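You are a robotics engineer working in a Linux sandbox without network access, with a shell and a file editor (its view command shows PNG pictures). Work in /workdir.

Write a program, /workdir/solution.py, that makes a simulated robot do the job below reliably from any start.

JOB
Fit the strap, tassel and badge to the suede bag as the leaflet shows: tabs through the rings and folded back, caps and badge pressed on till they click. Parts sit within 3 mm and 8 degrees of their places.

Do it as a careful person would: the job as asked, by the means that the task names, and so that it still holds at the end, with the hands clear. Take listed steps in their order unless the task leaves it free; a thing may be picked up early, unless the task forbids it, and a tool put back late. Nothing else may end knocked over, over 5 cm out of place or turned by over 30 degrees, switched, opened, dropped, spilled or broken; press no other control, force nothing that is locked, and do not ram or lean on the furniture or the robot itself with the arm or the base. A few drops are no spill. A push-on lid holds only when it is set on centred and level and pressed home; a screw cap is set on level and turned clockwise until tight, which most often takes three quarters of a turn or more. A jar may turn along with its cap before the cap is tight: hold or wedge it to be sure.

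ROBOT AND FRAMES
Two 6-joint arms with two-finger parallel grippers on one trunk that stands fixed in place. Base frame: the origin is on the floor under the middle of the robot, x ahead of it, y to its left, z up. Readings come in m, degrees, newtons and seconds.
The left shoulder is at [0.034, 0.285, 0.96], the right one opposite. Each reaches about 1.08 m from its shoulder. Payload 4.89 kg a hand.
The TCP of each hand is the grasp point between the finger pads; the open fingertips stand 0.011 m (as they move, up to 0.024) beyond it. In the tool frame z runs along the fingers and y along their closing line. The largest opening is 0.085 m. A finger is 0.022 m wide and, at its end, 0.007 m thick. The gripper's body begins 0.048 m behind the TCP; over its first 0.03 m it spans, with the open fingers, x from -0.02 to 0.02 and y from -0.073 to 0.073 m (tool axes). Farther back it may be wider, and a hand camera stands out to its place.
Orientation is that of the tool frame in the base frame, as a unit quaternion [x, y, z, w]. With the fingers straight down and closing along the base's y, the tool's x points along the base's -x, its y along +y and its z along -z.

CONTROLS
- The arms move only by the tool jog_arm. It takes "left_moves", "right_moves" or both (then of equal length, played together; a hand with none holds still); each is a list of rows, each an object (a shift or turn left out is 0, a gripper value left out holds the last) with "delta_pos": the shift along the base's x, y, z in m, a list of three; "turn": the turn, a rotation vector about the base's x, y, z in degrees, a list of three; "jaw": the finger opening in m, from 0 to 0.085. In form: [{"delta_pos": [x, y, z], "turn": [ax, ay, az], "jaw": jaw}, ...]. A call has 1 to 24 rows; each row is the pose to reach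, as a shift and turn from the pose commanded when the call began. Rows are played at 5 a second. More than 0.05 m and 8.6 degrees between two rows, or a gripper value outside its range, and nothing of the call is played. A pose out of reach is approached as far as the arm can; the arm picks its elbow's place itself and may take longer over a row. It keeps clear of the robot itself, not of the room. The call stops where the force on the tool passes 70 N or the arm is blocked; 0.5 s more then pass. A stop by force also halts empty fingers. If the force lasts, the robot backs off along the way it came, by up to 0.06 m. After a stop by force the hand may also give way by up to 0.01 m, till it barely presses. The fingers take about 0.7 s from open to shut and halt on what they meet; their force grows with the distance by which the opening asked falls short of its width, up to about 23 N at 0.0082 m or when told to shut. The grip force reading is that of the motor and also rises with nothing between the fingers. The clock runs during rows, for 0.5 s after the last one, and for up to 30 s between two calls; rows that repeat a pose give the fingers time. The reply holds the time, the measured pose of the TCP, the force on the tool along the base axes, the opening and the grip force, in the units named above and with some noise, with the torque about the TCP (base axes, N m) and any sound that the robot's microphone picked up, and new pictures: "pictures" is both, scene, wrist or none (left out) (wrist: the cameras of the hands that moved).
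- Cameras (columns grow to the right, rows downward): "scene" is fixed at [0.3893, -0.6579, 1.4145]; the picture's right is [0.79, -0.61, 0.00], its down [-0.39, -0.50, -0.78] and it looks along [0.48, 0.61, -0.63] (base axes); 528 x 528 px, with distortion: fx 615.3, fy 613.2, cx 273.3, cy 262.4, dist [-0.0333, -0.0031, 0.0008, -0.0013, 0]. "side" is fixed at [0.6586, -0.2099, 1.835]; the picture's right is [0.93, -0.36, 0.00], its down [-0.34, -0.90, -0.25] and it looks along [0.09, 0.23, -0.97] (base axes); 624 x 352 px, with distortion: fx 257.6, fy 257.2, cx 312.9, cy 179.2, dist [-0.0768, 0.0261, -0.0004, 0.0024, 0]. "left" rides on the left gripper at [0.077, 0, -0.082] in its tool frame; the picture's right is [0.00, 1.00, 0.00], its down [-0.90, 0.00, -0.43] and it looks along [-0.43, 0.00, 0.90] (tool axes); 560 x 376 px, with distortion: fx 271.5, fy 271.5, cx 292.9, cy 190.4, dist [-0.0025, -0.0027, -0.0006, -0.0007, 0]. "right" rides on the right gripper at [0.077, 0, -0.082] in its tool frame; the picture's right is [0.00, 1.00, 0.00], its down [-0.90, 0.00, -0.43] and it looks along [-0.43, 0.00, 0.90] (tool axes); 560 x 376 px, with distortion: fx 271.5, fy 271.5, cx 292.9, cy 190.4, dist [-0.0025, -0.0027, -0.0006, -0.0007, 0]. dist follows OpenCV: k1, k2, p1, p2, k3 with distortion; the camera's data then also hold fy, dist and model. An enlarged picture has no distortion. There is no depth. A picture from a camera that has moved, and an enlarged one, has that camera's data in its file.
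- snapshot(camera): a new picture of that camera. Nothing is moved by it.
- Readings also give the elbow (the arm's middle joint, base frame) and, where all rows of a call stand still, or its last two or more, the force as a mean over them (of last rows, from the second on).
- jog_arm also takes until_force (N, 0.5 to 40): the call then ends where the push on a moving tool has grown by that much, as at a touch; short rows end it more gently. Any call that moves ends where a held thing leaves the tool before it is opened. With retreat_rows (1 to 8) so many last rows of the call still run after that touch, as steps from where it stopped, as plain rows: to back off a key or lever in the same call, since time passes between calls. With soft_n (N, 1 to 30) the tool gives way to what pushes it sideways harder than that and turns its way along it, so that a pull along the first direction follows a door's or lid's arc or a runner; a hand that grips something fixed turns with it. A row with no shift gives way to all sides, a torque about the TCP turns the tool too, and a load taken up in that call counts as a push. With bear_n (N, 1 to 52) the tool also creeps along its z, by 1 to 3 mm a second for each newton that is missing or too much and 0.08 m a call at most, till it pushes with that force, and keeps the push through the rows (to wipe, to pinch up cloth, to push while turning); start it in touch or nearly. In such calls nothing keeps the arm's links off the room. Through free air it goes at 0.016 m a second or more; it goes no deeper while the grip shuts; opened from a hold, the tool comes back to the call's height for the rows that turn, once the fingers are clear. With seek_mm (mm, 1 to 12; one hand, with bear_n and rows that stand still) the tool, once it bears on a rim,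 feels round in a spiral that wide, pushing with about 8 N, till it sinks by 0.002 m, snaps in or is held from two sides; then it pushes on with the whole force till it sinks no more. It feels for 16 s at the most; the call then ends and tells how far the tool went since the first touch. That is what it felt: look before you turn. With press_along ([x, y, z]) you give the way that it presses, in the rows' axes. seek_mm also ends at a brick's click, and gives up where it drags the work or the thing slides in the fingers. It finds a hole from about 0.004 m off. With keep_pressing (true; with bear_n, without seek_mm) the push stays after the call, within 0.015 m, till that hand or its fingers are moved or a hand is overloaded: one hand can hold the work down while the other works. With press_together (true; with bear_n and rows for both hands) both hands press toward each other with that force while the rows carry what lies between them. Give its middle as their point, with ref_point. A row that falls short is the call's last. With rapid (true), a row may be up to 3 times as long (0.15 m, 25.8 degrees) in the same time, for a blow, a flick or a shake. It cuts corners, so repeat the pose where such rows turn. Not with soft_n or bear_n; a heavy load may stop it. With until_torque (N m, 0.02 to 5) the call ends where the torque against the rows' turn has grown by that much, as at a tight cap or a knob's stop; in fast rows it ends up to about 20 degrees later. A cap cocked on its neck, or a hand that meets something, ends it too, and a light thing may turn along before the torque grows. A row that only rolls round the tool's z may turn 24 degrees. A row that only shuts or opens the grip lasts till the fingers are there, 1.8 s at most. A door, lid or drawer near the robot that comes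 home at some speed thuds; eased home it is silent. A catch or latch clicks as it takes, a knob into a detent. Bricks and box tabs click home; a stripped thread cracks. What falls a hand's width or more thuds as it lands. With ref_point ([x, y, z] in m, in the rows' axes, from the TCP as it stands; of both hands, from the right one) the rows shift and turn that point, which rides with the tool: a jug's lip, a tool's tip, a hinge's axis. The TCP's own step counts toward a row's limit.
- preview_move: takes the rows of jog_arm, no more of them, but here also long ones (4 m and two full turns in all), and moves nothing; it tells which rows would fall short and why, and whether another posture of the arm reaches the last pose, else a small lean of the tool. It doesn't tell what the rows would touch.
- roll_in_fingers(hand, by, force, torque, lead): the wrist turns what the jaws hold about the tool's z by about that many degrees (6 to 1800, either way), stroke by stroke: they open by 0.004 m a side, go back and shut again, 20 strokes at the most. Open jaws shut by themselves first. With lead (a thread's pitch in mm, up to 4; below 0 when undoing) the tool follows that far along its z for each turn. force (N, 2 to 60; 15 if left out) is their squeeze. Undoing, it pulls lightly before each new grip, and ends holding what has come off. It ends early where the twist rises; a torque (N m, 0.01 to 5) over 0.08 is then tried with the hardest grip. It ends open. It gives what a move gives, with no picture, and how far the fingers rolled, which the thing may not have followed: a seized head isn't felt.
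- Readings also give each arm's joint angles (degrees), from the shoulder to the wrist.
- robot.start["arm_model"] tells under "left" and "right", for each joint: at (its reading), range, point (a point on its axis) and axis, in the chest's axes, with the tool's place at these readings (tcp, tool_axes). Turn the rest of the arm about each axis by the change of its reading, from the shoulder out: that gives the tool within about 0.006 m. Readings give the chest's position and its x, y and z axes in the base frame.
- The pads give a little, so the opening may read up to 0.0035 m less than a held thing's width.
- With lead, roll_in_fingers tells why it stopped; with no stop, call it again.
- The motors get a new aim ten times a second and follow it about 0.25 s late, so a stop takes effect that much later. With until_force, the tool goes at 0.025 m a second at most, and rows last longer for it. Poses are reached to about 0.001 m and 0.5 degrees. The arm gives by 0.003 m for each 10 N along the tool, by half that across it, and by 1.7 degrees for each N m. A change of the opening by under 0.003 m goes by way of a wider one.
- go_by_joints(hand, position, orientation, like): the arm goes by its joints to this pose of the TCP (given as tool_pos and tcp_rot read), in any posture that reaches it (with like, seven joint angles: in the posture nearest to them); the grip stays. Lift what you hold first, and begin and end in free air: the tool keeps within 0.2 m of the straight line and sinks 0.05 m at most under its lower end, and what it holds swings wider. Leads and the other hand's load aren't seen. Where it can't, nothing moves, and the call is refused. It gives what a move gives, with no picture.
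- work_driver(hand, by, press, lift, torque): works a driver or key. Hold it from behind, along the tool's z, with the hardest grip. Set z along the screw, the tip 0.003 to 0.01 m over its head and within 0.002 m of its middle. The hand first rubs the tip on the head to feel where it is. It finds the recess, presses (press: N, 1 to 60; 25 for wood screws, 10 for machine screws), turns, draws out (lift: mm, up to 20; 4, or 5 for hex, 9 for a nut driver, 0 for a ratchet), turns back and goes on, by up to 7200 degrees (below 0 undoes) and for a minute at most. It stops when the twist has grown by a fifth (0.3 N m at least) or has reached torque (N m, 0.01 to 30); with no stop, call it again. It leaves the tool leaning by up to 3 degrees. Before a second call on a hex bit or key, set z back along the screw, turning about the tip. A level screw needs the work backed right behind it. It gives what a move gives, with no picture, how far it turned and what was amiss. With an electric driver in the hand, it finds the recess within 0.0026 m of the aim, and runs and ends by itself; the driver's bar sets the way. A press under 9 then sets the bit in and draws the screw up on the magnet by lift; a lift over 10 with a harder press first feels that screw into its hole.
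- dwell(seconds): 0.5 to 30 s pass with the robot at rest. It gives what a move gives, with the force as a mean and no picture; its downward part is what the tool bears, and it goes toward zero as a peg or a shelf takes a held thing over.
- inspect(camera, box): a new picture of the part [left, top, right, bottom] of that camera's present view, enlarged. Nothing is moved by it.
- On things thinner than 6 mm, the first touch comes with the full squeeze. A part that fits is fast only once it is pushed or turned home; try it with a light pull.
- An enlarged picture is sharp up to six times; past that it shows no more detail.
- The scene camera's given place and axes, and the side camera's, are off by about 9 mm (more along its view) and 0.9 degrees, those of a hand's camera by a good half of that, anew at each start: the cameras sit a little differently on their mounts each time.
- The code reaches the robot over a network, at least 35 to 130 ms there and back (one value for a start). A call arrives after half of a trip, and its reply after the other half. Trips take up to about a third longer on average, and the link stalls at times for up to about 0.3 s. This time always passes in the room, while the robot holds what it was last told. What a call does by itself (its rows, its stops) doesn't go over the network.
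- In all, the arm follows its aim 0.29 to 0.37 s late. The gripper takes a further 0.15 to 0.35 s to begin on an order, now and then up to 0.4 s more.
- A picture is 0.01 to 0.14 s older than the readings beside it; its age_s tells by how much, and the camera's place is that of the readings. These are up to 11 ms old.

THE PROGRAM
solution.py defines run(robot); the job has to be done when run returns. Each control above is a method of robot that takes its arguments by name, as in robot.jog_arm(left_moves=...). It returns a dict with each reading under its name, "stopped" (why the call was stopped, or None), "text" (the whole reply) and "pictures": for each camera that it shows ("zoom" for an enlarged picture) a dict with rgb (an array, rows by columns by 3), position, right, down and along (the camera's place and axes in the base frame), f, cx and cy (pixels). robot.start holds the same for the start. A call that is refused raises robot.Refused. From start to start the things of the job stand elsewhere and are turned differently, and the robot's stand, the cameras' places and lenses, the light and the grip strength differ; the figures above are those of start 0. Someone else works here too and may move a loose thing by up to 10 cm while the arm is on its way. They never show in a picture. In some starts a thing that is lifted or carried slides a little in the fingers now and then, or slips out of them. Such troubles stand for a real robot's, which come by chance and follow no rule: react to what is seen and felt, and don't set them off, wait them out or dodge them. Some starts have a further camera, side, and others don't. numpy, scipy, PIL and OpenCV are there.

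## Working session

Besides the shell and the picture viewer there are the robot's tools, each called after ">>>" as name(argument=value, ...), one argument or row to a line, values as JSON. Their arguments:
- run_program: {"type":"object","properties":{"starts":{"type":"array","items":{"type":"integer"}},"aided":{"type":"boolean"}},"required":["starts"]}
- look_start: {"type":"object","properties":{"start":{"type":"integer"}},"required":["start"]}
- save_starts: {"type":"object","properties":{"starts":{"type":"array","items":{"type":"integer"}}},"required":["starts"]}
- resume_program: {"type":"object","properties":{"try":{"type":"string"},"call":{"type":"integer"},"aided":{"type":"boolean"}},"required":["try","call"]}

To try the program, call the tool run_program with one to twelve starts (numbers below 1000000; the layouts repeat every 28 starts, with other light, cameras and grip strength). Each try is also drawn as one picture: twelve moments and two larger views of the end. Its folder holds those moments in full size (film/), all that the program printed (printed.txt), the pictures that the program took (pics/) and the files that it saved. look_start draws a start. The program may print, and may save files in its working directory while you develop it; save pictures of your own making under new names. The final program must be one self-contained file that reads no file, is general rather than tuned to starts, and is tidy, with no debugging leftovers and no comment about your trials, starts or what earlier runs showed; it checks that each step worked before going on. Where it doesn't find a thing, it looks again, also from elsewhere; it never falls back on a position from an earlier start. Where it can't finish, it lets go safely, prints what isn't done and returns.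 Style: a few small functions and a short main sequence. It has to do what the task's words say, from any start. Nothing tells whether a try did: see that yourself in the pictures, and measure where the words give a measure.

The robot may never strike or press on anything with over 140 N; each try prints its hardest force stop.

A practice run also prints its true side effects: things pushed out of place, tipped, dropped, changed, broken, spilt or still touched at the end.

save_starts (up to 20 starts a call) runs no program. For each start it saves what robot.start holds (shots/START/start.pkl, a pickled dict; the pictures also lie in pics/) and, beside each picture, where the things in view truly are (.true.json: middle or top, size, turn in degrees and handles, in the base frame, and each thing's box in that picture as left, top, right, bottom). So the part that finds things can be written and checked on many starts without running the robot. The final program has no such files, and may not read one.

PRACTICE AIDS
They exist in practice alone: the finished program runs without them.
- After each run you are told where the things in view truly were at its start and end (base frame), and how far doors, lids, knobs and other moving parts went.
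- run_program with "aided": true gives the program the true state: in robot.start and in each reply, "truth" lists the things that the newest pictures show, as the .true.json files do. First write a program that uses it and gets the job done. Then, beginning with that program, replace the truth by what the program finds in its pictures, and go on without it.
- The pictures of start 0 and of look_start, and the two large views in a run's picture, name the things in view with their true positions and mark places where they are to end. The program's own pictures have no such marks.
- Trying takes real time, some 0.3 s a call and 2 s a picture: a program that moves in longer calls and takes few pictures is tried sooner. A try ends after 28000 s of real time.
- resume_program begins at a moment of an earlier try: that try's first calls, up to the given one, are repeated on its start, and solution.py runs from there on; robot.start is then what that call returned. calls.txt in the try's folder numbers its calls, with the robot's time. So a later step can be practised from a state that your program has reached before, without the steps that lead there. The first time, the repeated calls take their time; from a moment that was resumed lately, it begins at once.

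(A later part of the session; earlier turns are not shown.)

```bash
cd /workdir && cat src/f_finding.py src/f_strap.py
```

```text
# ---------------------------------------------------------------- finding the bag

FLAT, LOOSE, FREE = (0.01, 0.01, 0.00003, 0, 0, 10), (0.01, 0.01, 0.003, 6, 6, 10), (0.02, 0.02, 0.02, 3, 3, 5)
LEAST_LIKENESS, SURE_LIKENESS = 0.3, 0.44


def find_flat(shape, views, colour, z):
    """The likeness and pose of a large thing that lies level with its top at height z."""
    cells = CELLS[::8, ::8] + (z - TABLE) * UP
    plan = cv2.GaussianBlur(colour_plan(views, colour, cells).clip(0), (0, 0), 3)
    peaks = plan == ndimage.maximum_filter(plan, 7)
    middles = cells[peaks][np.argsort(-plan[peaks])[:3]]
    seeds = scattered(every(shift(*middles.T), turn(z=np.arange(0, 360, 12))), 0.06, 0.015)
    seeds = seeds[np.argsort(-colour_likeness(shape, views, seeds))[:200]]
    score, pose = max((search(shape, [view], seeds, (0.02, 0.02, 0.005, 0.5, 0.5, 10), 0.012, 0.001) for view in views),
                      key=lambda fit: fit[0] * likeness(shape, views, fit[1], 0.01)[0])
    return score, shift(*pose[:2, 3], z) @ turn(z=heading(pose))


def balance_colours(view):
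    """Takes the camera's colour cast from the table."""
    view.hand.cast = np.median(view.tints[(view.colour("table") > 0.15) & (view.tints[..., 0] < 0)], 0) - COLOURS["table"][:2]
    view.maps.clear()


def survey(bench):
    """Overlooks the table with both hands, and finds the bag and the board."""
    park(bench, bench.body.hands)
    views = [hand.look() for hand in bench.body.hands]
    for view in views:
        balance_colours(view)
    for hand in (*bench.body.hands, None):
        bag_score, bag = find_flat(BAG, views, "suede", BAG_TOP)
        board_score, board = find_flat(BOARD, views, "wood", BOARD_TOP)
        if min(bag_score, board_score) > LEAST_LIKENESS:
            bench.bag, bench.board = bag, board
            bench.map_table(views)
            return
        if hand:
            hand.move(shift(0.05, -0.25 * hand.sign) @ hand.rest)
            views.append(hand.look())
            park(bench, [hand])
    raise Setback("the bag or the board is not to be seen")


def calibrate(bench, hand):
    """Learns how the camera sits on the hand, from views of the bag with the wrist rolled three ways."""
    views, fits = [], []
    for roll, lean in ((-120, 0), (0, 20), (120, 0)):
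        travel(bench, hand, viewpoint(bench, hand, carry(bench.bag, (0, 0.02, 0)), 0.14, roll, lean), WIDEST)
        views.append(hand.look())
        fits.append(search(BAG, views[-1:], scattered(bench.bag, 0.016, 0.008, [-0.008, 0, 0.008]), FREE, 0.006, 0.0004))
    edges = [view.match(BAG, pose[None]) for view, (_, pose) in zip(views, fits)]
    points = [carry(inverse(pose) @ view.pose, rim[0]) for view, (_, pose), (rim, *_) in zip(views, fits, edges)]

    def poses(values):
        return MOUNT @ shift(*values[:3] / 100) @ turn(*values[3:6]), bench.bag @ shift(*values[6:8] / 10) @ turn(z=10 * values[8])

    def misses(values):
        mount, bag = poses(values)
        return np.concatenate([values, *(
            (np.sum(planes * carry(inverse(view.tool @ mount) @ bag, rim), -1) * weights / 0.001)[shown & (miss < 0.0006)]
            for view, rim, (_, shown, planes, weights, miss) in zip(views, points, edges))])

    before = hand.mount
    hand.mount, bag = poses(least_squares(misses, np.zeros(9)).x)
    if min(likeness(BAG, [view], bag, 0.0005)[0] / max(score, 0.4) for view, (score, _) in zip(views, fits)) < 0.75:
        hand.mount = before
        raise Setback("the views of the bag do not agree")
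    bench.bag = bag


def track_bag(bench, view):
    """Brings the bag's pose and the folds of its tabs up to date."""
    score, pose = search(BAG, [view], scattered(bench.bag, 0.006, 0.006), (0.01, 0.01, 0, 0, 0, 3), 0.004, 0.0004)
    if score < 0.8 * LEAST_LIKENESS:
        raise Setback("the bag is not where it was")
    bench.bag = pose


def measure_fold(bench, view, tab, most=90):
    folds = np.arange(-28, most + 1, 1.0)
    bench.folds[tab] = folds[np.argmax(likeness(tab.shape, [view], bench.bag @ tab.blade(folds), 0.0005))]
    return bench.folds[tab]


# ---------------------------------------------------------------- finding parts

def size_of(part):
    return 2 * np.linalg.norm(part.hull, axis=1).max()


def lying_poses(part, points, rests):
    """For each point of the ground, the poses in which a part may lie over it."""
    yaws = turn(z=np.arange(0, 360, 45 if part is CAP else 18))
    return every(shift(*np.transpose(points)), yaws, rests, inverse(part.heart))


def passing_through(plan):
    """How much of what a plan shows runs on to both sides of each cell, as a strap does but at its ends."""
    offsets = CELL * np.mgrid[-22:23, -22:23]
    radius = np.hypot(*offsets) + 1e-9
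    band = 1.0 * (np.abs(radius - 0.037) < 0.007)
    total, *lopsided = (cv2.filter2D(plan, -1, kernel) for kernel in (band, *(band * offsets / radius)))
    return total - np.hypot(*lopsided)


def spots(bench, view, part):
    """Points of the ground where a picture may show a loose part, the likeliest first."""
    cells = np.dstack([CELLS[..., :2], bench.ground()])
    on_bag = cells[..., 2] > RAIL_TOP + 0.01
    plans = [colour_plan([view], part.colour, cells + 0.007 * UP, hulls) for hulls in ([], bench.bag_hulls())]
    plan = cv2.GaussianBlur(np.where(on_bag, *plans).clip(0), (0, 0), 1.7)
    plan -= cv2.morphologyEx(plan, cv2.MORPH_OPEN, np.ones((17, 17)))
    plan *= bench.table & (bench.tall < TABLE + 0.01) & (CELLS[..., 0] < 1.1)
    if part is CAP:
        plan *= widened(colour_plan([view], "red", cells + 0.007 * UP), 0.008) < 0.5
    if part is RING:
        fill_hull(plan, plan_pixels(carry(bench.bag, grid([-0.165, 0.165], [-0.12, 0.09], 0))), 0)
    for seat in bench.filled:
        fill_hull(plan, plan_pixels(carry(bench.bag @ seat.pose, 1.4 * seat.part.hull)), 0)
    ridge = (plan > 0.12) & (plan > 0.9 * widened(plan, 0.006))
    if part is RING:
        plan /= 1 + (passing_through(plan * (plan > 0.08) * ~on_bag) / 8).clip(0, 4)
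    points = thinned(cells[ridge][np.argsort(-plan[ridge])], 0.007)[:240]
    if not len(points):
        return points
    scores = likeness(part.shape, [view], lying_poses(part, points, part.rests), 0.002).reshape(len(points), -1).max(1)
    return points[np.argsort(-scores * np.sqrt(on_plan(plan, points)) / (1 + on_plan(on_bag, points)))]


def thinned(points, spacing):
    chosen = []
    while len(points):
        chosen.append(points[0])
        points = beyond(points, points[0], spacing)
    return np.reshape(chosen, (-1, 3))


def beyond(points, middle, radius):
    return points[np.linalg.norm((points - middle)[:, :2], axis=1) > radius]


def sharpness(view, point):
    """How closely the edges of a picture can be expected to fit."""
    return max(0.0002, np.linalg.norm(view.pose[:3, 3] - point) / view.focal)


def refit(part, views, poses, freedom, spread=0.003):
    """The likeness and pose of a part that lies about as given."""
    seeds = scattered(poses, spread, 0.0015)
    return search(part.shape, views, seeds, freedom, 0.0015, sharpness(views[-1], seeds[0, :3, 3]))


def evidence(part, views, fit):
    """A fit counts for more, the more of the part's outline it accounts for."""
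    score, pose = fit
    return score * np.sqrt(sum(view.match(part.shape, pose[None])[1].sum() for view in views))


def fit_lying(part, views, points):
    """The likeness and pose of a part that lies in any way over one of some points of the ground."""
    fits = []
    for rest in part.rests:
        rough = search(part.shape, views, lying_poses(part, points, rest), FLAT, 0.003, 0.001)[1]
        reverse = shift(*rough[:3, 3]) @ turn(z=180) @ shift(*-rough[:3, 3]) @ rough
        fits += [refit(part, views, pose, FLAT) for pose in (rough, reverse)]
    score, pose = max(fits, key=lambda fit: evidence(part, views, fit))
    askew = refit(part, views, every(pose, turn(*grid([-10, 0, 10], [-14, 0, 14], 0).T)), LOOSE, 0.0015)
    return askew if part is not CAP and askew[0] > 1.15 * score else (score, pose)


def sightings(bench, hand, part, wanted):
    """The poses of so many loose parts of a kind as the hand's camera shows from where it is."""
    points, fits = spots(bench, hand.look(), part), []
    for dud in bench.duds:
        points = beyond(points, dud, 0.012)
    for rank in range(6):
        if not len(points) or sum(score > SURE_LIKENESS * 0.85 ** rank for score, _ in fits) >= wanted:
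            break
        near = points[np.linalg.norm(points - points[0], axis=1) < 0.45 * size_of(part)]
        score, pose = fit_lying(part, [hand.look(points[0], 0.03 + 1.5 * size_of(part))], near)
        points = beyond(points, points[0], 0.005 + 0.25 * size_of(part))
        if score > 0.8 * LEAST_LIKENESS and all(gap(pose, other) > 0.3 * size_of(part) for _, other in fits):
            points = beyond(points, (pose @ part.heart)[:3, 3], 0.01 + 0.25 * size_of(part))
            fits.append((score * 0.85 ** rank, pose))
    return [pose for _, pose in sorted(fits, key=lambda fit: -fit[0])[:wanted]]


def lookouts(bench, part):
    """The hands and poses from which to look for a part, the most promising first."""
    if bench.lead:
        hand, point = bench.lead
        yield hand, viewpoint(bench, hand, point, 0.1)
    for hand in bench.body.hands[::1 if part is RING else -1]:
        yield hand, hand.rest
        for x, y, lean in ((0.74, 0.1, 5), (0.74, 0.56, 5), (0.88, 0.3, 10)):
            yield hand, shift(x, y * hand.sign, 1.08) @ pointing(0, lean)


def close_views(bench, hand, part, pose):
    """Yields a growing list of close views of a part, each from another side."""
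    views, roll = [], hand.roll(hand.pose)
    while True:
        travel(bench, hand, viewpoint(bench, hand, pose[:3, 3], 0.07 + 0.4 * size_of(part), roll), 0.06)
        views.append(hand.look(pose[:3, 3], 0.035 + size_of(part)))
        yield views
        roll = hand.roll(hand.pose) - np.copysign(90, hand.roll(hand.pose))


def examine(bench, hand, part, pose):
    """The pose of a part as close views show it, or None; one is enough if it plainly lies face up."""
    heart = (pose @ part.heart)[:3, 3]
    points = heart + grid([-0.005, 0, 0.005], [-0.005, 0, 0.005], 0)
    points[:, 2] = on_plan(bench.ground(), points)
    for views in close_views(bench, hand, part, pose):
        score, pose = fit_lying(part, views, points)
        if score < 0.8 * LEAST_LIKENESS:
            bench.duds.append(heart)
            return None
        if len(views) > 1 or (tilt(pose) < 1 and score > SURE_LIKENESS):
            bench.lead = hand, heart
            return pose


def locate(bench, part):
    """A hand that sees a loose part of a kind, and how that part lies. Of the two rings, one that lies face up goes first."""
    for hand, lookout in lookouts(bench, part):
        travel(bench, hand, lookout, WIDEST)
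        poses = sightings(bench, hand, part, 2 if part is RING and not bench.filled else 1)
        for rough in sorted(poses, key=lambda pose: tilt(pose) // 60):
            pose = examine(bench, hand, part, rough)
            if pose is not None:
                return hand, pose
    bench.duds.clear()
    raise Setback(f"no loose {part.name} is to be seen")


# ---------------------------------------------------------------- following the strap

# How the strap lies: where its far end is, and by how many degrees it is wound up.
Lay = namedtuple("Lay", "far_end winding")


def link_fit(view, poses):
    """The logarithm of how well a picture shows a link of the strap at each pose."""
    rim, shown, _, weights, miss = view.match(STRAP_LINK, poses)
    borders, spine = view.pixels(rim), view.project(carry(poses, STRAP_LINK.place * (0, 1, 0)))
    across = unit(spine[:, 1:2] - spine[:, :1])[..., ::-1] * (1, -1)
    outside = borders + 4 * across * np.sign(np.sum(across * (borders - spine), -1, keepdims=True))
    found = weights / (1 + (miss / 0.0015) ** 2) * (1 - 0.7 * view.sample(view.colour("strap"), outside))
    return np.log((np.where(shown, found, 0.4).mean(1) + 0.25) * colour_likeness(STRAP_LINK, [view], poses) ** 1.5 + 0.02)


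def follow_strap(bench, views, ring, seat, chance):
    """Follows the strap link by link from a ring that is taken to be a seat's. Returns a score and the links' poses."""
    side = -np.sign(seat.pose[0, 3])
    chains, scores, strains = (ring @ STRAP_END)[None, None], np.zeros(1), np.zeros((1, 3))
    for at_ease in STRAP_AT_EASE * (1, side, side):
        parents = chance.integers(len(chains), size=3000)
        changes = chance.laplace(size=(len(parents), 3))
        strains = strains[parents] * (0.8, 0.5, 0) + changes * (14, 6.5, 2.5)
        half_turns = turn(*(at_ease + strains).T / 2)
        links = chains[parents, -1] @ half_turns @ shift(y=LINK)
        borders = carry(links, STRAP_LINK.place)
        sunk = np.max((TABLE - borders[..., 2]).clip(0) * on_plan(bench.table, borders - (0.015, 0, 0)), 1)
        scores = (scores[parents] + np.mean([link_fit(view, links) for view in views], 0) - 100 * sunk
                  - 0.04 * np.abs(changes).sum(1) - np.sum((strains / (250, 50, 18)) ** 2, 1))
        kept = np.argsort(0.15 * chance.gumbel(size=len(scores)) - scores)[:150]
        chains = np.concatenate([chains[parents[kept]], (links @ half_turns)[kept, None]], 1)
        scores, strains = scores[kept], strains[kept]
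    return np.exp(scores.max() / len(STRAP_AT_EASE)), chains[scores.argmax()]


def winding(links):
    """Twist plus writhe of the strap in degrees, with its ends led straight up. It is 0 for a strap at ease."""
    def solid_angle(a, b, c):
        return 2 * np.arctan2(np.sum(a * np.cross(b, c), -1), 1 + np.sum(a * b + b * c + c * a, -1))

    twist = turn_between(np.eye(4), inverse(links[:-1]) @ links[1:])[:, 1].sum()
    spine = np.array([raised(links[0], 9), *links, raised(links[-1], 9)])[:, :3, 3]
    chords = unit(spine[None] - spine[:, None])
    first, second, third, fourth = chords[:-1, :-1], chords[1:, :-1], chords[1:, 1:], chords[:-1, 1:]
    return twist + np.degrees(np.triu(solid_angle(first, second, third) + solid_angle(first, third, fourth), 2).sum())


def read_strap(bench, hand, ring, seats):
    """Looks at the strap from three sides and notes how it lies. Returns the one of some seats that a ring belongs on."""
    middle = (carry(ring, (0, 0.06, 0)) - hand.base) * (1, 1, 0)
    middle = hand.base + unit(middle) * min(np.linalg.norm(middle), 0.72)
    views = []
    for yaw in (-100, 0, 100)[::1 if hand.roll(hand.pose) > 0 else -1]:
        travel(bench, hand, at_height(shift(*middle), TABLE + 0.32) @ turn(z=yaw) @ shift(-0.12) @ pointing(0), WIDEST)
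        views.append(hand.look())
    hung = [bench.bag @ seat.pose @ STRAP_END @ turn(z=180) for seat in RING_SEATS if seat not in seats and seat in bench.filled]
    chance, readings = np.random.default_rng(0), []
    for seat in itertools.islice(itertools.cycle(seats), 4):
        score, links = follow_strap(bench, views, ring, seat, chance)
        readings.append((score * all(gap(links[-1], end) < 0.03 for end in hung), seat, np.array([*links[:-1], *hung])))
    score, seat, links = max(readings, key=lambda reading: reading[0])
    bench.lay = Lay(links[-1, :3, 3], winding(links)) if score > 0.4 else None
    return seat


def spin(pose):
    """The bearing that a ring's bar would have with the strap's end swung straight down."""
    bar, along = pose[..., :3, 0], pose[..., :3, 1]
    return bearing(bar + along * bar[..., 2:] / (1.001 - along[..., 2:]))


def winding_after(bench, hand, pose, places, grips):
    """How far the strap is wound up once a hand has brought a ring from where it lies to each place."""
    rolled = hand.roll(pose @ grips) - hand.roll(places @ grips)
    if bench.lay is None:
        return 0 * rolled
    before, after = (bearing(poses[..., :3, 3] - bench.lay.far_end) for poses in (pose, places))
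    return np.abs(bench.lay.winding + rolled + wrapped(spin(places) - spin(pose) - rolled) - 2 * wrapped(after - before))
```

```bash
cd /workdir && cat src/g_handling.py src/h_layout.py
```

```text
# ---------------------------------------------------------------- taking and putting down

# A part in the fingers: the tool's pose in the part's frame, and the opening.
Load = namedtuple("Load", "part grip width")
LEANS = np.array([-60, -52, -44, -36, -28, -21, -14, -7, 0, 7, 14, 21, 28, 36, 44, 52, 60])
JAW_PLAY, STRAP_HEADROOM = 0.016, 0.1


def loads_for(hand, pose, part, hold):
    """The grips of one hold that are within reach and give the pads enough to bear on, with their costs."""
    frame = pose @ hold.frame
    slope = np.degrees(np.arcsin(frame[2, 1].clip(-1, 1)))
    lean, offset, depth = np.tile(grid(LEANS, np.arange(-8, 9, 2) / 1000, np.array([0, 1, 2, 3, 4, 6, 9]) / 1000).T, 2)
    side = np.repeat([0, 180], len(lean) // 2)
    tips = shift(*frame[:3, 3]) @ turn(z=heading(frame)) @ turn(x=slope) @ pointing(side, lean) @ shift(offset, 0, depth)
    across, _, beyond_tip = carry(inverse(tips) @ frame, hold.contact).T
    cover = np.mean(np.clip(-np.maximum(np.abs(across) - 0.0105, beyond_tip) / 0.001 + 0.5, 0, 1), 0)
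    tools = tips @ shift(z=-tip_length(hold.width))
    costs = (0.004 * np.abs(lean) + (lean / 55) ** 2 + 2 * (1 - cover) + 25 * np.abs(offset) + 0.025 * abs(slope) + 5 * hold.width
             + 0.0006 * np.abs(hand.roll(tools) - hand.roll(hand.pose)))
    above_sole = carry(tools, finger_sections(hold.width)[0][0] * (1, 0, 1))[..., 2].min(1) > carry(pose, part.hull)[:, 2].min() - 0.003
    fit = (cover > 0.4) & above_sole & hand.reaches(tools) & hand.reaches(raised(tools, 0.03)) & (abs(slope) < 42)
    return inverse(pose) @ tools[fit], costs[fit]


def crowding(plans, tools, hull):
    """A price for how near the hand comes to obstacles at each pose."""
    prices, near = np.zeros(len(tools)), np.ones(len(tools), bool)
    for heights, price in plans:
        near[near] = clearance(heights, tools[near], hull) < 0.0005
        prices[near] = price
    return prices


def priced_plans(bench, but):
    """Plans of the obstacles with ever less margin, each with the price of touching it."""
    plans = [(bench.obstacles(margin, but), price) for margin, price in ((0.006, 0.25), (0.004, 0.5), (0.002, 1.5), (0, 3))]
    return [*plans, (-widened(-plans[-1][0], CELL), np.inf)]


def ways_to_hold(bench, hand, part, pose, but=None):
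    """The costs and loads of the ways in which a hand can take a part as it lies, the best first."""
    plans, ways = priced_plans(bench, but), []
    for hold in part.holds:
        grips, costs = loads_for(hand, pose, part, hold)
        costs += crowding(plans, pose @ grips, hand_hull(hold.width, hold.width + JAW_PLAY))
        ways += [(cost, Load(part, grip, hold.width)) for cost, grip in zip(costs, grips) if cost < np.inf]
    return sorted(ways, key=lambda way: way[0])


def way_to_seat(bench, hand, seat, pose, ways):
    """The best load with which the hand can also bring the part to its seat, and the part's pose on the bag."""
    places, plans = every(seat.pose, seat.part.twins), priced_plans(bench, seat)[:3]
    best = np.inf, None, None
    for batch in itertools.takewhile(lambda batch: batch[0][0] < best[0], batches(ways, 100)):
        grips, width = np.array([load.grip for _, load in batch]), max(load.width for _, load in batch)
        tools = bench.bag @ places @ grips[:, None]
        turned = hand.roll(pose @ grips)[:, None] - hand.roll(tools)
        costs = np.array([cost for cost, _ in batch])[:, None] + 0.0006 * np.abs(turned)
        if seat.tab:
            costs += 0.8 * (grips[:, None, 1, 0] > 0)
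        fit = (costs < best[0]) & hand.reaches(tools, 0.01) & hand.reaches(raised(tools, 0.08 if seat.tab else 0.02), 0.01)
        fit &= winding_after(bench, hand, pose, bench.bag @ places, grips[:, None]) < (180 if bench.filled else 330)
        prices = crowding(plans, tools[fit], hand_hull(batch[0][1].width, width + 0.01))
        costs[fit] += np.where(prices < plans[-1][1], prices, np.inf)
        costs[~fit] = np.inf
        way, twin = np.unravel_index(costs.argmin(), costs.shape)
        best = min(best, (costs[way, twin], batch[way][1], places[twin]), key=lambda choice: choice[0])
    return best[1:]


def take(bench, hand, pose, load):
    """Closes the fingers on a part, after a last look from just above it."""
    part = load.part
    travel(bench, hand, raised(pose @ load.grip, 0.03), load.width + JAW_PLAY, 0.07 if part is RING else 0.018)
    score, pose = refit(part, [hand.look(pose[:3, 3], 0.035 + size_of(part))], pose, (0.01, 0.01, 0, 0, 0, 1))
    if score < 0.6 * LEAST_LIKENESS:
        raise Setback(f"the {part.name} is no longer where it was")
    goal = pose @ load.grip
    for height, within in ((0.012, 0.002), (0.003, 0.001), (0, 0.0007)):
        hand.ease(raised(goal, height), within, until_force=4)
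    if gap(hand.pose, goal) > 0.0025:
        raise Setback(f"something keeps the fingers from the {part.name}")
    hand.set_jaw(0)
    if not -0.003 < hand.width - load.width < 0.003:
        raise Setback(f"the fingers did not close on the {part.name} as meant")
    ahead, _, deeper = (inverse(goal) @ hand.pose)[:3, 3]
    hand.load = load._replace(grip=load.grip @ shift(ahead, 0, deeper))


def release(hand, play=JAW_PLAY, back=0.022):
    """Opens the fingers and draws them back."""
    hand.set_jaw(min(WIDEST, hand.width + play))
    hand.load = None
    hand.move(raised(hand.pose @ shift(z=-back), 0.004), step=0.012)


def check_grip(hand, view):
    """Measures how the part sits in the fingers."""
    part, pose = hand.load.part, view.tool @ inverse(hand.load.grip)
    slid = view.tool @ every(shift(*grid(np.arange(-6, 7, 1.5) / 1000, 0, [-0.003, 0, 0.003]).T), inverse(hand.load.grip))
    firm = search(part.shape, [view], pose, (0.001, 0.0003, 0.00005, 0.1, 0.3, 0.3), 0.001, 0.0002, view.tool)
    loose = search(part.shape, [view], slid, (0.003, 0.0003, 0.002, 1, 5, 1), 0.002, 0.0002, view.tool)
    score, pose = loose if loose[0] > 1.2 * firm[0] else firm
    if score < 0.5 * LEAST_LIKENESS:
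        raise Setback(f"the {part.name} does not sit well in the fingers")
    hand.load = hand.load._replace(grip=inverse(pose) @ view.tool)


def free_spot(bench, hand, part, pose):
    """A point of bare table near a part and well within reach."""
    wish = carry(pose, (0, -0.06, 0)) if part is RING else pose[:3, 3]
    stretch = np.linalg.norm((CELLS - hand.base)[..., :2], axis=-1)
    cost = np.linalg.norm(CELLS - wish, axis=-1) + 2 * (stretch - 0.84).clip(0) - 5 * bench.room().clip(0, 0.055)
    return CELLS.reshape(-1, 3)[cost.argmin()]


def way_to_right(bench, hand, pose, ways):
    """A load and a pose to put the part down in: as nearly face up, and unwound, as the hand can turn it at one go."""
    part, ways = ways[0][1].part, ways[:3000]
    grips = np.array([load.grip for _, load in ways])
    angles = np.arange(-170, 181, 10)
    attitudes = np.concatenate([turn(x=angles), turn(y=angles)])
    ups, hull = attitudes[:, 2, :3].T, hand_hull(ways[0][1].width, ways[0][1].width + JAW_PLAY)
    sole = np.min(part.hull @ ups, 0)
    drop = (sole - np.vstack([np.min(carry(batch, hull) @ ups, 1) for batch in batches(grips, 200)])).clip(0)
    lean = np.degrees(np.arccos(np.clip(-grips[:, :3, 2] @ ups, -1, 1)))
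    costs = (np.array([cost for cost, _ in ways])[:, None] + (lean / 55) ** 2 + 150 * drop + np.where(lean > 66, np.inf, 0)
             + np.interp(tilt(attitudes), [0, 25, 40, 60, 90, 110, 180], [0, 0.2, 0.8, 4, 4, 6, 12]))
    if part is RING:
        costs += 0.05 * (tilt(attitudes) - 50).clip(0) + 5 * ups[1].clip(0)
    spot, heights = free_spot(bench, hand, part, pose), bench.obstacles(0.008)
    yaws, best = np.arange(-180, 180, 10), (np.inf, None, None)
    for way, attitude in zip(*np.unravel_index(np.argsort(costs, None)[:1500], costs.shape)):
        if costs[way, attitude] >= best[0]:
            break
        lift = drop[way, attitude] - sole[attitude] + 0.001
        places = raised(shift(*spot), lift) @ turn(z=heading(pose) + yaws) @ attitudes[attitude]
        strain = winding_after(bench, hand, pose, places, grips[way]) if bench.lay else np.abs(yaws) * (1 if part is RING else 0.05)
        totals = costs[way, attitude] + 0.01 * strain
        fit = (totals < best[0]) & hand.reaches(places @ grips[way], 0.015)
        fit[fit] = clearance(heights, places[fit] @ grips[way], hull) > 0.0005
        if fit.any():
            best = totals[fit].min(), ways[way][1], places[fit][totals[fit].argmin()]
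    if best[1] is None:
        raise Setback(f"there is no way to lay the {part.name} down better")
    return best[1:]


def put_down(bench, hand, place):
    goal = place @ hand.load.grip
    travel(bench, hand, raised(goal, 0.012), headroom=STRAP_HEADROOM if hand.load.part is RING else 0.018)
    for height in (0.003, 0):
        hand.ease(raised(goal, height), 0.001, until_force=3)
    bench.lead = hand, place[:3, 3]
    release(hand, back=0.015 + 0.6 * size_of(hand.load.part))


def fetch(bench, seats):
    """Finds a part for one of some seats, lays it face up if need be and picks it up.
    Returns the hand, the seat and the pose that the part is to have on the bag."""
    part = seats[0].part
    for _ in range(5):
        bench.lay = None
        hand, pose = locate(bench, part)
        seat = read_strap(bench, hand, pose, seats) if part is RING else seats[0]
        ways = ways_to_hold(bench, hand, part, pose)
        if not ways:
            bench.duds.append(pose[:3, 3])
            raise Setback(f"the fingers cannot get at the {part.name}")
        load, place = way_to_seat(bench, hand, seat, pose, ways if tilt(pose) < 60 else [])
        if load:
            take(bench, hand, pose, load)
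            return hand, seat, place
        load, place = way_to_right(bench, hand, pose, ways)
        take(bench, hand, pose, load)
        put_down(bench, hand, place)
    raise Setback(f"the {part.name} will not lie face up")


# ---------------------------------------------------------------- laying the bag out

COARSE = CELLS[2::5, 2::5]


def shortfall(bench, bags):
    """By how much the hands fall short of the seats, with the bag at each pose."""
    left, right = bench.body.hands
    needs = [(left, seat.pose @ shift(0, 0.015, 0.1), 0) for seat in RING_SEATS]
    needs += [(right, raised(seat.pose, 0.04), 21) for seat in CAP_SEATS]
    needs += [(right, raised(seat.pose, 0.1), 0) for seat in (TASSEL_SEAT, BADGE_SEAT)]
    spare = [hand.spare_reach(shift(*np.moveaxis((bags @ pose)[..., :3, 3], -1, 0)) @ pointing(30, lean)) for hand, pose, lean in needs]
    return (0.02 - np.min(spare, 0)).clip(0)


def covered(plan, yaw):
    """The sum of a plan under the bag, for the bag at each coarse cell."""
    outline = fill_hull(np.zeros((41, 41), np.float32), carry(turn(z=yaw), BAG_CORNERS)[:, 1::-1] * 100 + 20, 1)
    return cv2.filter2D(cv2.blur(np.float32(plan), (5, 5))[2::5, 2::5], -1, outline, borderType=cv2.BORDER_REPLICATE)


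def bag_path(bench, goal_yaw):
    """The cost and the poses of the bag's way to a yaw and into reach that disturbs least."""
    start_yaw = heading(bench.bag)
    yaws = np.pad(np.linspace(start_yaw, goal_yaw, int(abs(goal_yaw - start_yaw) / 7.5) + 2), 4, "edge")
    board = fill_hull(np.zeros(bench.table.shape, np.float32), plan_pixels(carry(bench.board, BOARD_CORNERS)), 1)
    things = np.float32(bench.clutter + 3 * board + 10 * (bench.tall > TABLE))
    in_the_way = widened(things, 0.008) + 5 * depth_within(~bench.table)
    crowded = 10 * in_the_way + 1.5 * widened(np.float32(bench.clutter), 0.04)
    places = shift(*np.moveaxis(COARSE, -1, 0)) @ shift(z=BAG_TOP - TABLE)
    stretch = (0.03 - np.max([hand.spare_reach(places @ pointing(0)) for hand in bench.body.hands], 0)).clip(0)
    strides = 0.3 * np.sum(np.mgrid[-3:4, -3:4] ** 2, 0)
    apart = gap(places, bench.bag)
    totals = [np.where(apart == apart.min(), 0, 1e9)]
    for yaw in yaws[1:]:
        totals.append(ndimage.grey_erosion(totals[-1], structure=-strides) + covered(in_the_way, yaw) + 1000 * stretch)
    final = totals.pop() + covered(crowded, goal_yaw) + 1e5 * shortfall(bench, places @ turn(z=goal_yaw))
    cells = [np.array(np.unravel_index(final.argmin(), final.shape))]
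    for total in reversed(totals):
        row, column = cells[0]
        before = np.pad(total, 3, constant_values=1e9)[row:row + 7, column:column + 7] + strides
        cells.insert(0, cells[0] - 3 + np.unravel_index(before.argmin(), before.shape))
    middles = ndimage.uniform_filter1d(COARSE[tuple(np.transpose(cells))], 3, 0, mode="nearest")
    return final.min() + 2 * abs(wrapped(goal_yaw)), shift(*(middles - middles[0] + bench.bag[:3, 3]).T) @ turn(z=yaws)


def tab_pinch(bench, path):
    """The hand and its poses for leading the bag by the middle tab along as much of a path as it can."""
    pinch = MIDDLE_TAB.blade(np.clip(bench.folds[MIDDLE_TAB], -25, 25)) @ shift(z=0.015)
    options = []
    for hand, (side, lean, sideways) in itertools.product(bench.body.hands, grid([0, 180], [0, 15, -15, 30, -30], [0, 15, -15])):
        poses = path @ shift(*pinch[:3, 3]) @ turn(x=sideways) @ pointing(side, lean) @ shift(z=-0.017)
        fit = hand.reaches(raised(poses, 0.05)) & (np.abs(np.diff(hand.roll(poses), prepend=hand.roll(poses[0]))) < 50)
        count = np.cumprod(fit).sum()
        options.append((50 * count - abs(lean) - 3 * abs(sideways) + 20 * hand.spare_reach(poses).min(), hand, poses[:count]))
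    return max(options, key=lambda option: option[0])[1:]


def lead_bag(bench, path):
    """Takes most of the bag's weight by its middle tab and slides it along a path."""
    hand, poses = tab_pinch(bench, path)
    if len(poses) < 2:
        raise Setback("the bag is out of reach")
    travel(bench, hand, raised(poses[0], 0.05), 0.036)
    track_bag(bench, hand.look())
    if gap(bench.bag, path[0]) > 0.006:
        raise Setback("the bag has been moved")
    expect_arrival(hand, hand.move(poses[0], until_force=8), poses[0])
    hand.set_jaw(0)
    reply = hand.move(*raised(poses, 0.0085), poses[-1], poses[-1])
    release(hand, 0.03)
    if reply["stopped"]:
        raise Setback(f"the bag did not follow: {reply['stopped']}")


def lay_out_bag(bench):
    """Turns the bag's top toward the strap's side, within reach of both hands."""
    for moves in range(4):
        survey(bench)
        if abs(heading(bench.bag) - 5) < 22 and shortfall(bench, bench.bag) < (0.011 if moves else 0.001):
            return
        goals = [yaw + whole for yaw in (-10, 0, 20) for whole in (-360, 0, 360) if abs(yaw + whole - heading(bench.bag)) < 250]
        lead_bag(bench, min((bag_path(bench, goal) for goal in goals), key=lambda plan: plan[0])[1])
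    raise Setback("the bag is still not laid out")
```

```bash
cd /workdir && cat src/i_steps.py; cat dev/trace.py; cat dev/x.py; cat dev/ed.py; cat dev/tr.sh
```

```text
# ---------------------------------------------------------------- the steps of the leaflet

def heard_click(reply):
    return "heard: click" in reply["text"] or "heard: snap" in reply["text"]


def over_seat(bench, hand, place, along=0.0, above=0.0):
    """The tool's pose that holds the part so far along and above its place on the bag."""
    return bench.bag @ place @ shift(0, along, above) @ hand.load.grip


def seat_error(bench, hand, seat):
    """Looks down on a hung part and its tab. Returns the part's pose in the frame of its seat."""
    travel(bench, hand, bench.bag @ seat.pose @ shift(0, 0.02, 0.075) @ pointing(90), 0.05)
    view = hand.look((bench.bag @ seat.tab.root)[:3, 3], 0.16)
    track_bag(bench, view)
    measure_fold(bench, view, seat.tab)
    bar = inverse(seat.pose) @ seat.tab.root
    swung = every(bench.bag @ seat.pose @ bar, turn(*grid([-2, -10], 0, [-18, -9, 0, 9, 18]).T), inverse(bar))
    score, pose = refit(seat.part, [view], at_height(swung, BAG_TOP + seat.pose[2, 3]), FLAT, 0.0045)
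    error = inverse(bench.bag @ seat.pose) @ pose
    if score < 0.6 * LEAST_LIKENESS or gap(error @ bar, bar) > 0.016:
        raise Setback(f"the {seat.part.name} is not on its tab")
    return error


def thread(bench, *seats):
    """Lowers a ring over its tab, and bends the tab half over so that the ring stays at its root."""
    hand, seat, place = fetch(bench, [seat for seat in seats if seat not in bench.filled])
    tab = seat.tab
    if seat.part is RING:
        travel(bench, hand, over_seat(bench, hand, place, 0.14, 0.1), headroom=STRAP_HEADROOM)
    travel(bench, hand, over_seat(bench, hand, place, 0.015, tab.length + 0.02), headroom=0.012)
    view = hand.look(carry(bench.bag @ tab.root, (0, 0.02, 0.03)), 0.2)
    track_bag(bench, view)
    check_grip(hand, view)
    fold = np.radians(measure_fold(bench, view, tab, 50))
    back, top = tab.length * np.sin(fold) + 0.004, tab.length * np.cos(fold)
    low = min(0.5 * tab.length, top - 0.008)
    hand.ease(over_seat(bench, hand, place, -back, top + 0.01), 0.001)
    way = [(-back, top + 0.002), (-low * np.tan(fold) - 0.004, low), (-low - 0.011, low), (-low, low), (-0.004, 0.004)]
    goals = [over_seat(bench, hand, place, *point) for point in way]
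    expect_arrival(hand, hand.move(*goals, step=0.005, until_force=6), goals[-1])
    hand.ease(over_seat(bench, hand, place, above=0.001), 0.0007, until_force=4)
    release(hand)
    bench.folds[tab], bench.lead = 45, (hand, (bench.bag @ place)[:3, 3])
    seat_error(bench, hand, seat)
    bench.filled.append(seat)
    bench.lead = None


def untwist(bench):
    """Looks at the hung strap, and hangs one ring anew if it is twisted."""
    hand, seat = bench.body.left, RING_SEATS[1]
    pose = bench.bag @ seat.pose @ seat_error(bench, hand, seat)
    read_strap(bench, hand, pose, [seat])
    if bench.lay and abs(bench.lay.winding) > 180:
        bench.filled.remove(seat)
        bench.lead = hand, pose[:3, 3]
        thread(bench, seat)


def press_tab(bench, hand, tab):
    """Folds a tab back over its studs with the fingertips. Returns whether it clicked."""
    radius = np.mean([gap(at_height(tab.root, 0), stud) for stud in tab.studs])

    def tips(along, above):
        return bench.bag @ tab.root @ shift(0, along, above + tip_length(0.009)) @ pointing(90)

    lean = np.sin(np.radians(bench.folds[tab]))
    behind = 0.018 - min(tab.length * lean, radius * lean)
    hand.move(*[tips(behind, tab.length + 0.01)] * 4, tips(behind, radius + 0.004), step=0.02, jaw=0.009)
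    reply = hand.move(tips(min(behind, 0), radius), tips(-0.7 * radius, 0.6 * radius), tips(-radius, 0.008), tips(-radius, -0.003),
                      step=0.004, until_force=9)
    hand.move(tips(-radius, 0.035))
    return heard_click(reply)


def nudge(bench, hand, seat, error, gain):
    """Takes hold of a hung part and slides it against its error."""
    pose = bench.bag @ seat.pose @ error
    ways = ways_to_hold(bench, hand, seat.part, pose, seat)
    if not ways:
        raise Setback(f"the fingers cannot get at the {seat.part.name}")
    take(bench, hand, pose, ways[0][1])
    middle = pose[:3, 3] - gain * (pose - bench.bag @ seat.pose)[:3, 3] * (1, 1, 0)
    hand.ease(shift(*middle) @ turn(z=-gain * wrapped(heading(error))) @ shift(*-pose[:3, 3]) @ hand.pose, 0.0005, until_force=5)
    release(hand)


def fold(bench, seat):
    """Sees to it that a tab lies folded flat, with its part in place."""
    hand, nudges = bench.body.left if seat.part is RING else bench.body.right, 0
    for _ in range(9):
        error, folded = seat_error(bench, hand, seat), bench.folds[seat.tab] > 85
        misfit = max(np.hypot(*error[:2, 3]) / 0.003, abs(wrapped(heading(error))) / 8)
        if misfit > (min(0.5 + 0.1 * nudges, 0.9) if folded else 1.3):
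            nudge(bench, hand, seat, error, min(1 + 0.5 * nudges, 2.5, 1 + 1.5 / misfit))
            nudges += 1
        elif folded:
            return
        else:
            press_tab(bench, hand, seat.tab)
    raise Setback(f"the tab does not lie flat with the {seat.part.name} in its place")


def press_on(bench, seat):
    """Sets a cap or the badge on its place and presses it home."""
    hand, seat, place = fetch(bench, [seat])
    travel(bench, hand, over_seat(bench, hand, place, above=0.02))
    hand.ease(over_seat(bench, hand, place, above=0.018), 0.002)
    track_bag(bench, hand.look())
    check_grip(hand, hand.look(carry(bench.bag @ place, 0.01 * UP), 0.02 + size_of(seat.part)))
    hand.ease(over_seat(bench, hand, place, above=0.007), 0.0004, until_force=4)
    reply = hand.move(over_seat(bench, hand, place, above=0.006), over_seat(bench, hand, place, above=-0.008), step=0.0015, until_force=14)
    if not heard_click(reply):
        hand.move(raised(hand.pose, 0.006))
        reply = bench.body.play({hand: [hand.pose] * 6}, bear_n=22, seek_mm=3, press_along=[0, 0, -1])
    release(hand, 0.01)
    if not heard_click(reply):
        raise Setback(f"the {seat.part.name} did not click")
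    bench.filled.append(seat)
    bench.lead = None


def let_go(bench):
    """Puts down what the hands hold and takes them clear."""
    for hand in bench.body.hands:
        if hand.load and hand.width > hand.load.width - 0.004:
            part, pose = hand.load.part, hand.pose @ inverse(hand.load.grip)
            sole = carry(pose, part.hull)[:, 2].min()
            put_down(bench, hand, shift(*free_spot(bench, hand, part, pose) - (*pose[:2, 3], sole)) @ pose)
        elif gap(hand.pose, hand.rest) > 0.03:
            release(hand)
    park(bench, bench.body.hands)


def attempt(bench, name, step, *arguments):
    """Takes a step, and again after a fresh look round if it does not work out."""
    for number in range(5):
        try:
            if number:
                let_go(bench)
                survey(bench)
            step(bench, *arguments)
            return True
        except Setback as setback:
            print(f"{name}: {setback}")
    return False


def steps(bench):
    def each(verb, step, seats):
        return [(f"{verb} the {seat.tab.name if step is fold else seat.name}", step, seat) for seat in seats]

    return [("find the bag", survey),
            *((f"gauge the {hand.side} camera", calibrate, hand) for hand in bench.body.hands),
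            ("lay out the bag", lay_out_bag),
            ("hang one ring", thread, *RING_SEATS), ("hang the other ring", thread, *RING_SEATS), ("untwist the strap", untwist),
            *each("fold", fold, RING_SEATS), *each("check", fold, RING_SEATS[:1]),
            *each("press on", press_on, CAP_SEATS[:4]),
            *each("hang", thread, [TASSEL_SEAT]), *each("fold", fold, [TASSEL_SEAT]),
            *each("press on", press_on, [CAP_SEATS[4], BADGE_SEAT])]


def run(robot):
    bench = Bench(robot)
    to_do = steps(bench)
    while to_do and attempt(bench, *to_do[0]):
        to_do.pop(0)
    attempt(bench, "take the hands clear", let_go)
    print("Not done: " + "; ".join(name for name, *_ in to_do) if to_do else "Strap, tassel and badge are fitted.")

# ---- dev only
import time, pickle, re, functools, traceback, builtins
np.set_printoptions(precision=4,suppress=True,linewidth=200)
class Dev: pass
D=Dev(); D.f=open('trace.txt','w'); D.n=0; D.t=0; D.truth=[]; D.known={}; D.views=[]; D.stack=[]; D.t0=time.time(); D.bench=None; D.part='cap'; D.res=[]
def log(*a): builtins.print(f'{D.n} t{D.t:.0f}',' '*len(D.stack),*a,file=D.f,flush=True)
def print(*a): builtins.print(f'[{D.n} t{D.t:.0f}]',*[x[:60] if str(x).startswith('Not done') else x for x in a]); log('!!',*a)
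def mm(v): return '('+' '.join(f'{1000*x:.1f}' for x in v)+')'
def ps(P): return f'{mm(P[:3,3])}y{heading(P):.1f}t{tilt(P):.0f}'
def fmt(r):
    if isinstance(r,np.ndarray) and r.shape==(4,4): return ps(r)
    if isinstance(r,Load): return f'Load[{mm(r.grip[:3,3])} z{r.grip[:3,2].round(2)} x{r.grip[:3,0].round(1)} w{r.width}]'
    if isinstance(r,Hand): return r.side
    if isinstance(r,(Seat,Tab,Part)): return r.name
    if isinstance(r,(float,np.floating)): return f'{r:.3f}'
    if isinstance(r,tuple): return ' '.join(map(fmt,r))
    if isinstance(r,(list,np.ndarray)): return f'n={len(r)}'
    return '' if r is None or isinstance(r,(Bench,View,Shape)) else str(r)[:40]
class Spy:
    def __init__(s,robot): s._r=robot; s.start=robot.start; s.Refused=robot.Refused; D.truth=robot.start.get('truth',[])
    def __getattr__(s,name):
        def f(**k):
            r=getattr(s._r,name)(**k); D.n+=1; D.t=r.get('t',D.t); D.truth=r.get('truth',D.truth)
            if 't' in r:
                ex=[re.sub(r'the force on the tool changed.*','F',l)[:110] for l in r['text'].split('\n') if not l.startswith(('left_','right_','chest','t:','left joints','right joints'))]
                for h in ('left','right'):
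                    if h+'_moves' in k and (ex or np.abs(r[h+'_contact_force']).max()>2.2 or 'delta_pos' not in k[h+'_moves'][0] and k[h+'_moves'][0]['jaw']==0): log('.',h[0],mm(r[h+'_tool_pos']),'F',r[h+'_contact_force'],'w',r[h+'_width'],*ex)
                for h in D.bench.body.hands if D.bench else ():
                    if h.side+'_moves' in k and h.load: D.part=h.load.part.name
                    if h.side+'_moves' in k and ('put_down' in D.stack): log('   ',tnear(D.part,np.array(r[h.side+'_tool_pos'])))
            return r
        return f
def tpose(t): return shift(*t['centre'])@turn(z=t.get('yaw',0))
def tbag():
    for t in D.truth:
        if 'bag' in t['name']: D.known['bag']=at_height(tpose(t)@shift(y=-0.005),BAG_TOP)
    return D.known.get('bag')
def tnear(name,p):
    c=[t for t in D.truth if name in t['name']]
    if not c: return ''
    t=min(c,key=lambda t:np.linalg.norm(t['centre']-p)); return f"TRUE d{mm(t['centre']-p)}y{t.get('yaw')}t{t.get('tilt')}"
def ident(P):
    for v in D.views[::-1]:
        for t in v['truth']:
            if 'own_corners' in t: return 'LRRL'[np.linalg.norm(t['own_corners']-carry(P,(0,.02,0)),axis=1).argmin()]
    return '?'
def trel(*names):
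    B=D.bench.bag if D.bench.bag is not None else tbag()
    if B is None: return ''
    o=[]
    for t in D.truth:
        q=carry(inverse(B),t['centre'])
        if any(n in t['name'] for n in names) and np.abs(q).max()<0.2: o.append(f"{t['name'][:9]} {t['now']}" if 'now' in t else f"{t['name'].split()[-1]} {mm(q)}y{wrapped(t.get('yaw',0)-heading(B)):.0f}t{t.get('tilt')}")
    return 'TRUE '+'; '.join(o) if o else ''
def traced(name,enter=False,extra=None):
    fn=globals()[name]
    @functools.wraps(fn)
    def g(*a,**k):
        if enter: log('>',name,*map(fmt,a))
        D.stack.append(name)
        try: r=fn(*a,**k)
        finally: D.stack.pop()
        if not enter or extra or r is not None: log(name,fmt(r),extra(r,*a) if extra else '')
        return r
    globals()[name]=g
_look=Hand.look
def look(self,*a):
    v=_look(self,*a); log('look',self.side[0],'pic',len(D.views))
    D.views.append(dict(n=D.n,side=self.side,tool=v.tool,focal=v.focal,centre=v.centre,width=self.width,mount=self.mount,cast=self.cast,stack=list(D.stack),truth=D.truth,bag=D.bench.bag,board=D.bench.board,load=self.load and (self.load.part.name,self.load.grip))); return v
Hand.look=look
_play=Body.play
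def play(self,routes,*a,**k):
    o={h:h.pose for h in routes}; r=_play(self,routes,*a,**k)
    for h,p in routes.items(): D.res.append((D.n,h.side,len(p),gap(o[h],p[-1]),gap(p[-2],p[-1]) if len(p)>1 else 0,(h.pose-p[-1])[:3,3],bool(r['stopped']),list(D.stack)))
    return r
Body.play=play
_search=search
def search(*a,**k):
    r=_search(*a,**k)
    if D.stack and D.stack[-1] in('check_grip','track_bag','calibrate','take','seat_error'): log('search',f'{r[0]:.2f}',ps(inverse(a[1][0].tool)@r[1]) if D.stack[-1]=='check_grip' else ps(r[1]))
    return r
def install():
    G=globals(); state=lambda r,b,*a: trel(a[-1].part.name,*(['tab'] if a[-1].tab else []))
    for n,e,x in (('survey',False,lambda r,b: ps(b.bag)+trel('bag')),('calibrate',False,lambda r,b,h: mm((inverse(MOUNT)@h.mount)[:3,3])+ps(b.bag)+trel('bag')),
        ('lead_bag',True,lambda r,b,p:'goal '+ps(p[-1])),('track_bag',False,lambda r,b,v:trel('bag')),('measure_fold',False,lambda *a:trel('tab')),
        ('fit_lying',False,lambda r,p,*a:tnear(p.name,r[1][:3,3])),('examine',False,None),('ways_to_hold',False,None),('way_to_seat',False,None),('way_to_right',False,None),('take',True,None),
        ('check_grip',False,lambda r,h,v:tnear(h.load.part.name,(v.tool@inverse(h.load.grip))[:3,3])),('put_down',True,None),('let_go',True,None),
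        ('thread',True,None),('fold',True,None),('press_on',True,state),('seat_error',False,state),('nudge',True,None),('read_strap',False,lambda r,b,h,p,s:f'{b.lay and round(b.lay.winding)} TRUE '+ident(p)),('follow_strap',False,lambda r,*a:f'{a[3].name[18:23]} {winding(r[1]):.0f}'),('press_tab',False,None)):
        if n in G: traced(n,e,x)
    _init=Bench.__init__
    def init(self,robot): _init(self,robot); D.bench=self
    Bench.__init__=init
    _attempt=attempt
    def att(bench,name,*a):
        pickle.dump(dict(name=name,hands={h.side:(h.mount,h.cast,h.offset,{k:v for k,v in h.lens.items()}) for h in bench.body.hands},bag=bench.bag,folds=list(bench.folds.values()),filled=[s.name for s in bench.filled]),open(f'state{D.n}.pkl','wb'))
        log('=====',name)
        if D.stop and D.stop in name: return False
        return _attempt(bench,name,*a)
    G['attempt']=att
D.stop=None; D.main=run
def run(robot):
    install()
    try: D.main(Spy(robot))
    except Exception: print(traceback.format_exc()[-400:] if "Exception: done" not in traceback.format_exc() else "")
    finally: pickle.dump(D.res,open('res.pkl','wb')); pickle.dump(D.views,open('views.pkl','wb')); print('real',round(time.time()-D.t0),'pics',len(D.views))
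def strap_shots(bench):
    hand=bench.body.left
    c=np.mean([t['centre'] for t in D.truth if 'strap' in t['name']],0); c[2]=TABLE
    for yaw in (-100,0,100):
        travel(bench,hand,shift(*c)@turn(z=yaw)@shift(-0.12,0,0.32)@pointing(0),WIDEST); D.stack.append('strap'); hand.look(); D.stack.pop()
def fold_all(bench):
    hand=bench.body.left
    for tab in TABS:
        if tab is MIDDLE_TAB: hand=bench.body.right
        travel(bench,hand,bench.bag@tab.root@shift(0,0.04,0.085)@pointing(90),0.05); track_bag(bench,hand.look())
        press_tab(bench,hand,tab); bench.folds[tab]=90
_steps=steps
def steps(bench):
    s=_steps(bench); odd=any('cap' in t['name'] and t['tilt']>20 for t in D.truth)
    return s[:4]+[('shots',strap_shots)]+([('folds',fold_all)]+[x for x in s if 'press on the cap' in x[0]] if odd else [])
import glob
def sub(old,new,count=1,files=None):
    hits=[f for f in (files or glob.glob('/workdir/src/*.py')+['/workdir/dev/trace.py']) if old in open(f).read()]
    assert len(hits)==1,(hits,old)
    s=open(hits[0]).read(); assert count==0 or s.count(old)==count,(s.count(old),old)
    open(hits[0],'w').write(s.replace(old,new))
def fn(name,new):
    """replace a top-level def/class (or delete with '')"""
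    import re
    hits=[]
    for f in glob.glob('/workdir/src/*.py'):
        s=open(f).read(); m=re.search(r'^(def|class) '+name+r'\b.*\n(?:(?: .*)?\n)*',s+'\n',re.M)
        if m: hits.append((f,s,m))
    assert len(hits)==1,(name,len(hits))
    f,s,m=hits[0]; rest=s[m.end():]; new=new.strip('\n')
    out=s[:m.start()]+(new+'\n\n\n' if new else '')+rest
    open(f,'w').write(out.rstrip('\n')+'\n')
#!/bin/sh
# tr.sh run from-pattern [lines]
sed -n "/$2/,\$p" /workdir/runs/$1/trace.txt | grep -v "ways_to_hold\|track_bag\|examine\| way_to_seat Load\|search\|(59[0-9]\.\|(60[0-9]\.. -*3[56].* 11[67]" | sed 's/  */ /g; s/stopped in row/stop/' | awk '/look . pic/{printf "p%s ",$NF;next}{print}' | cut -c1-${4:-210} | head -${3:-60}
```

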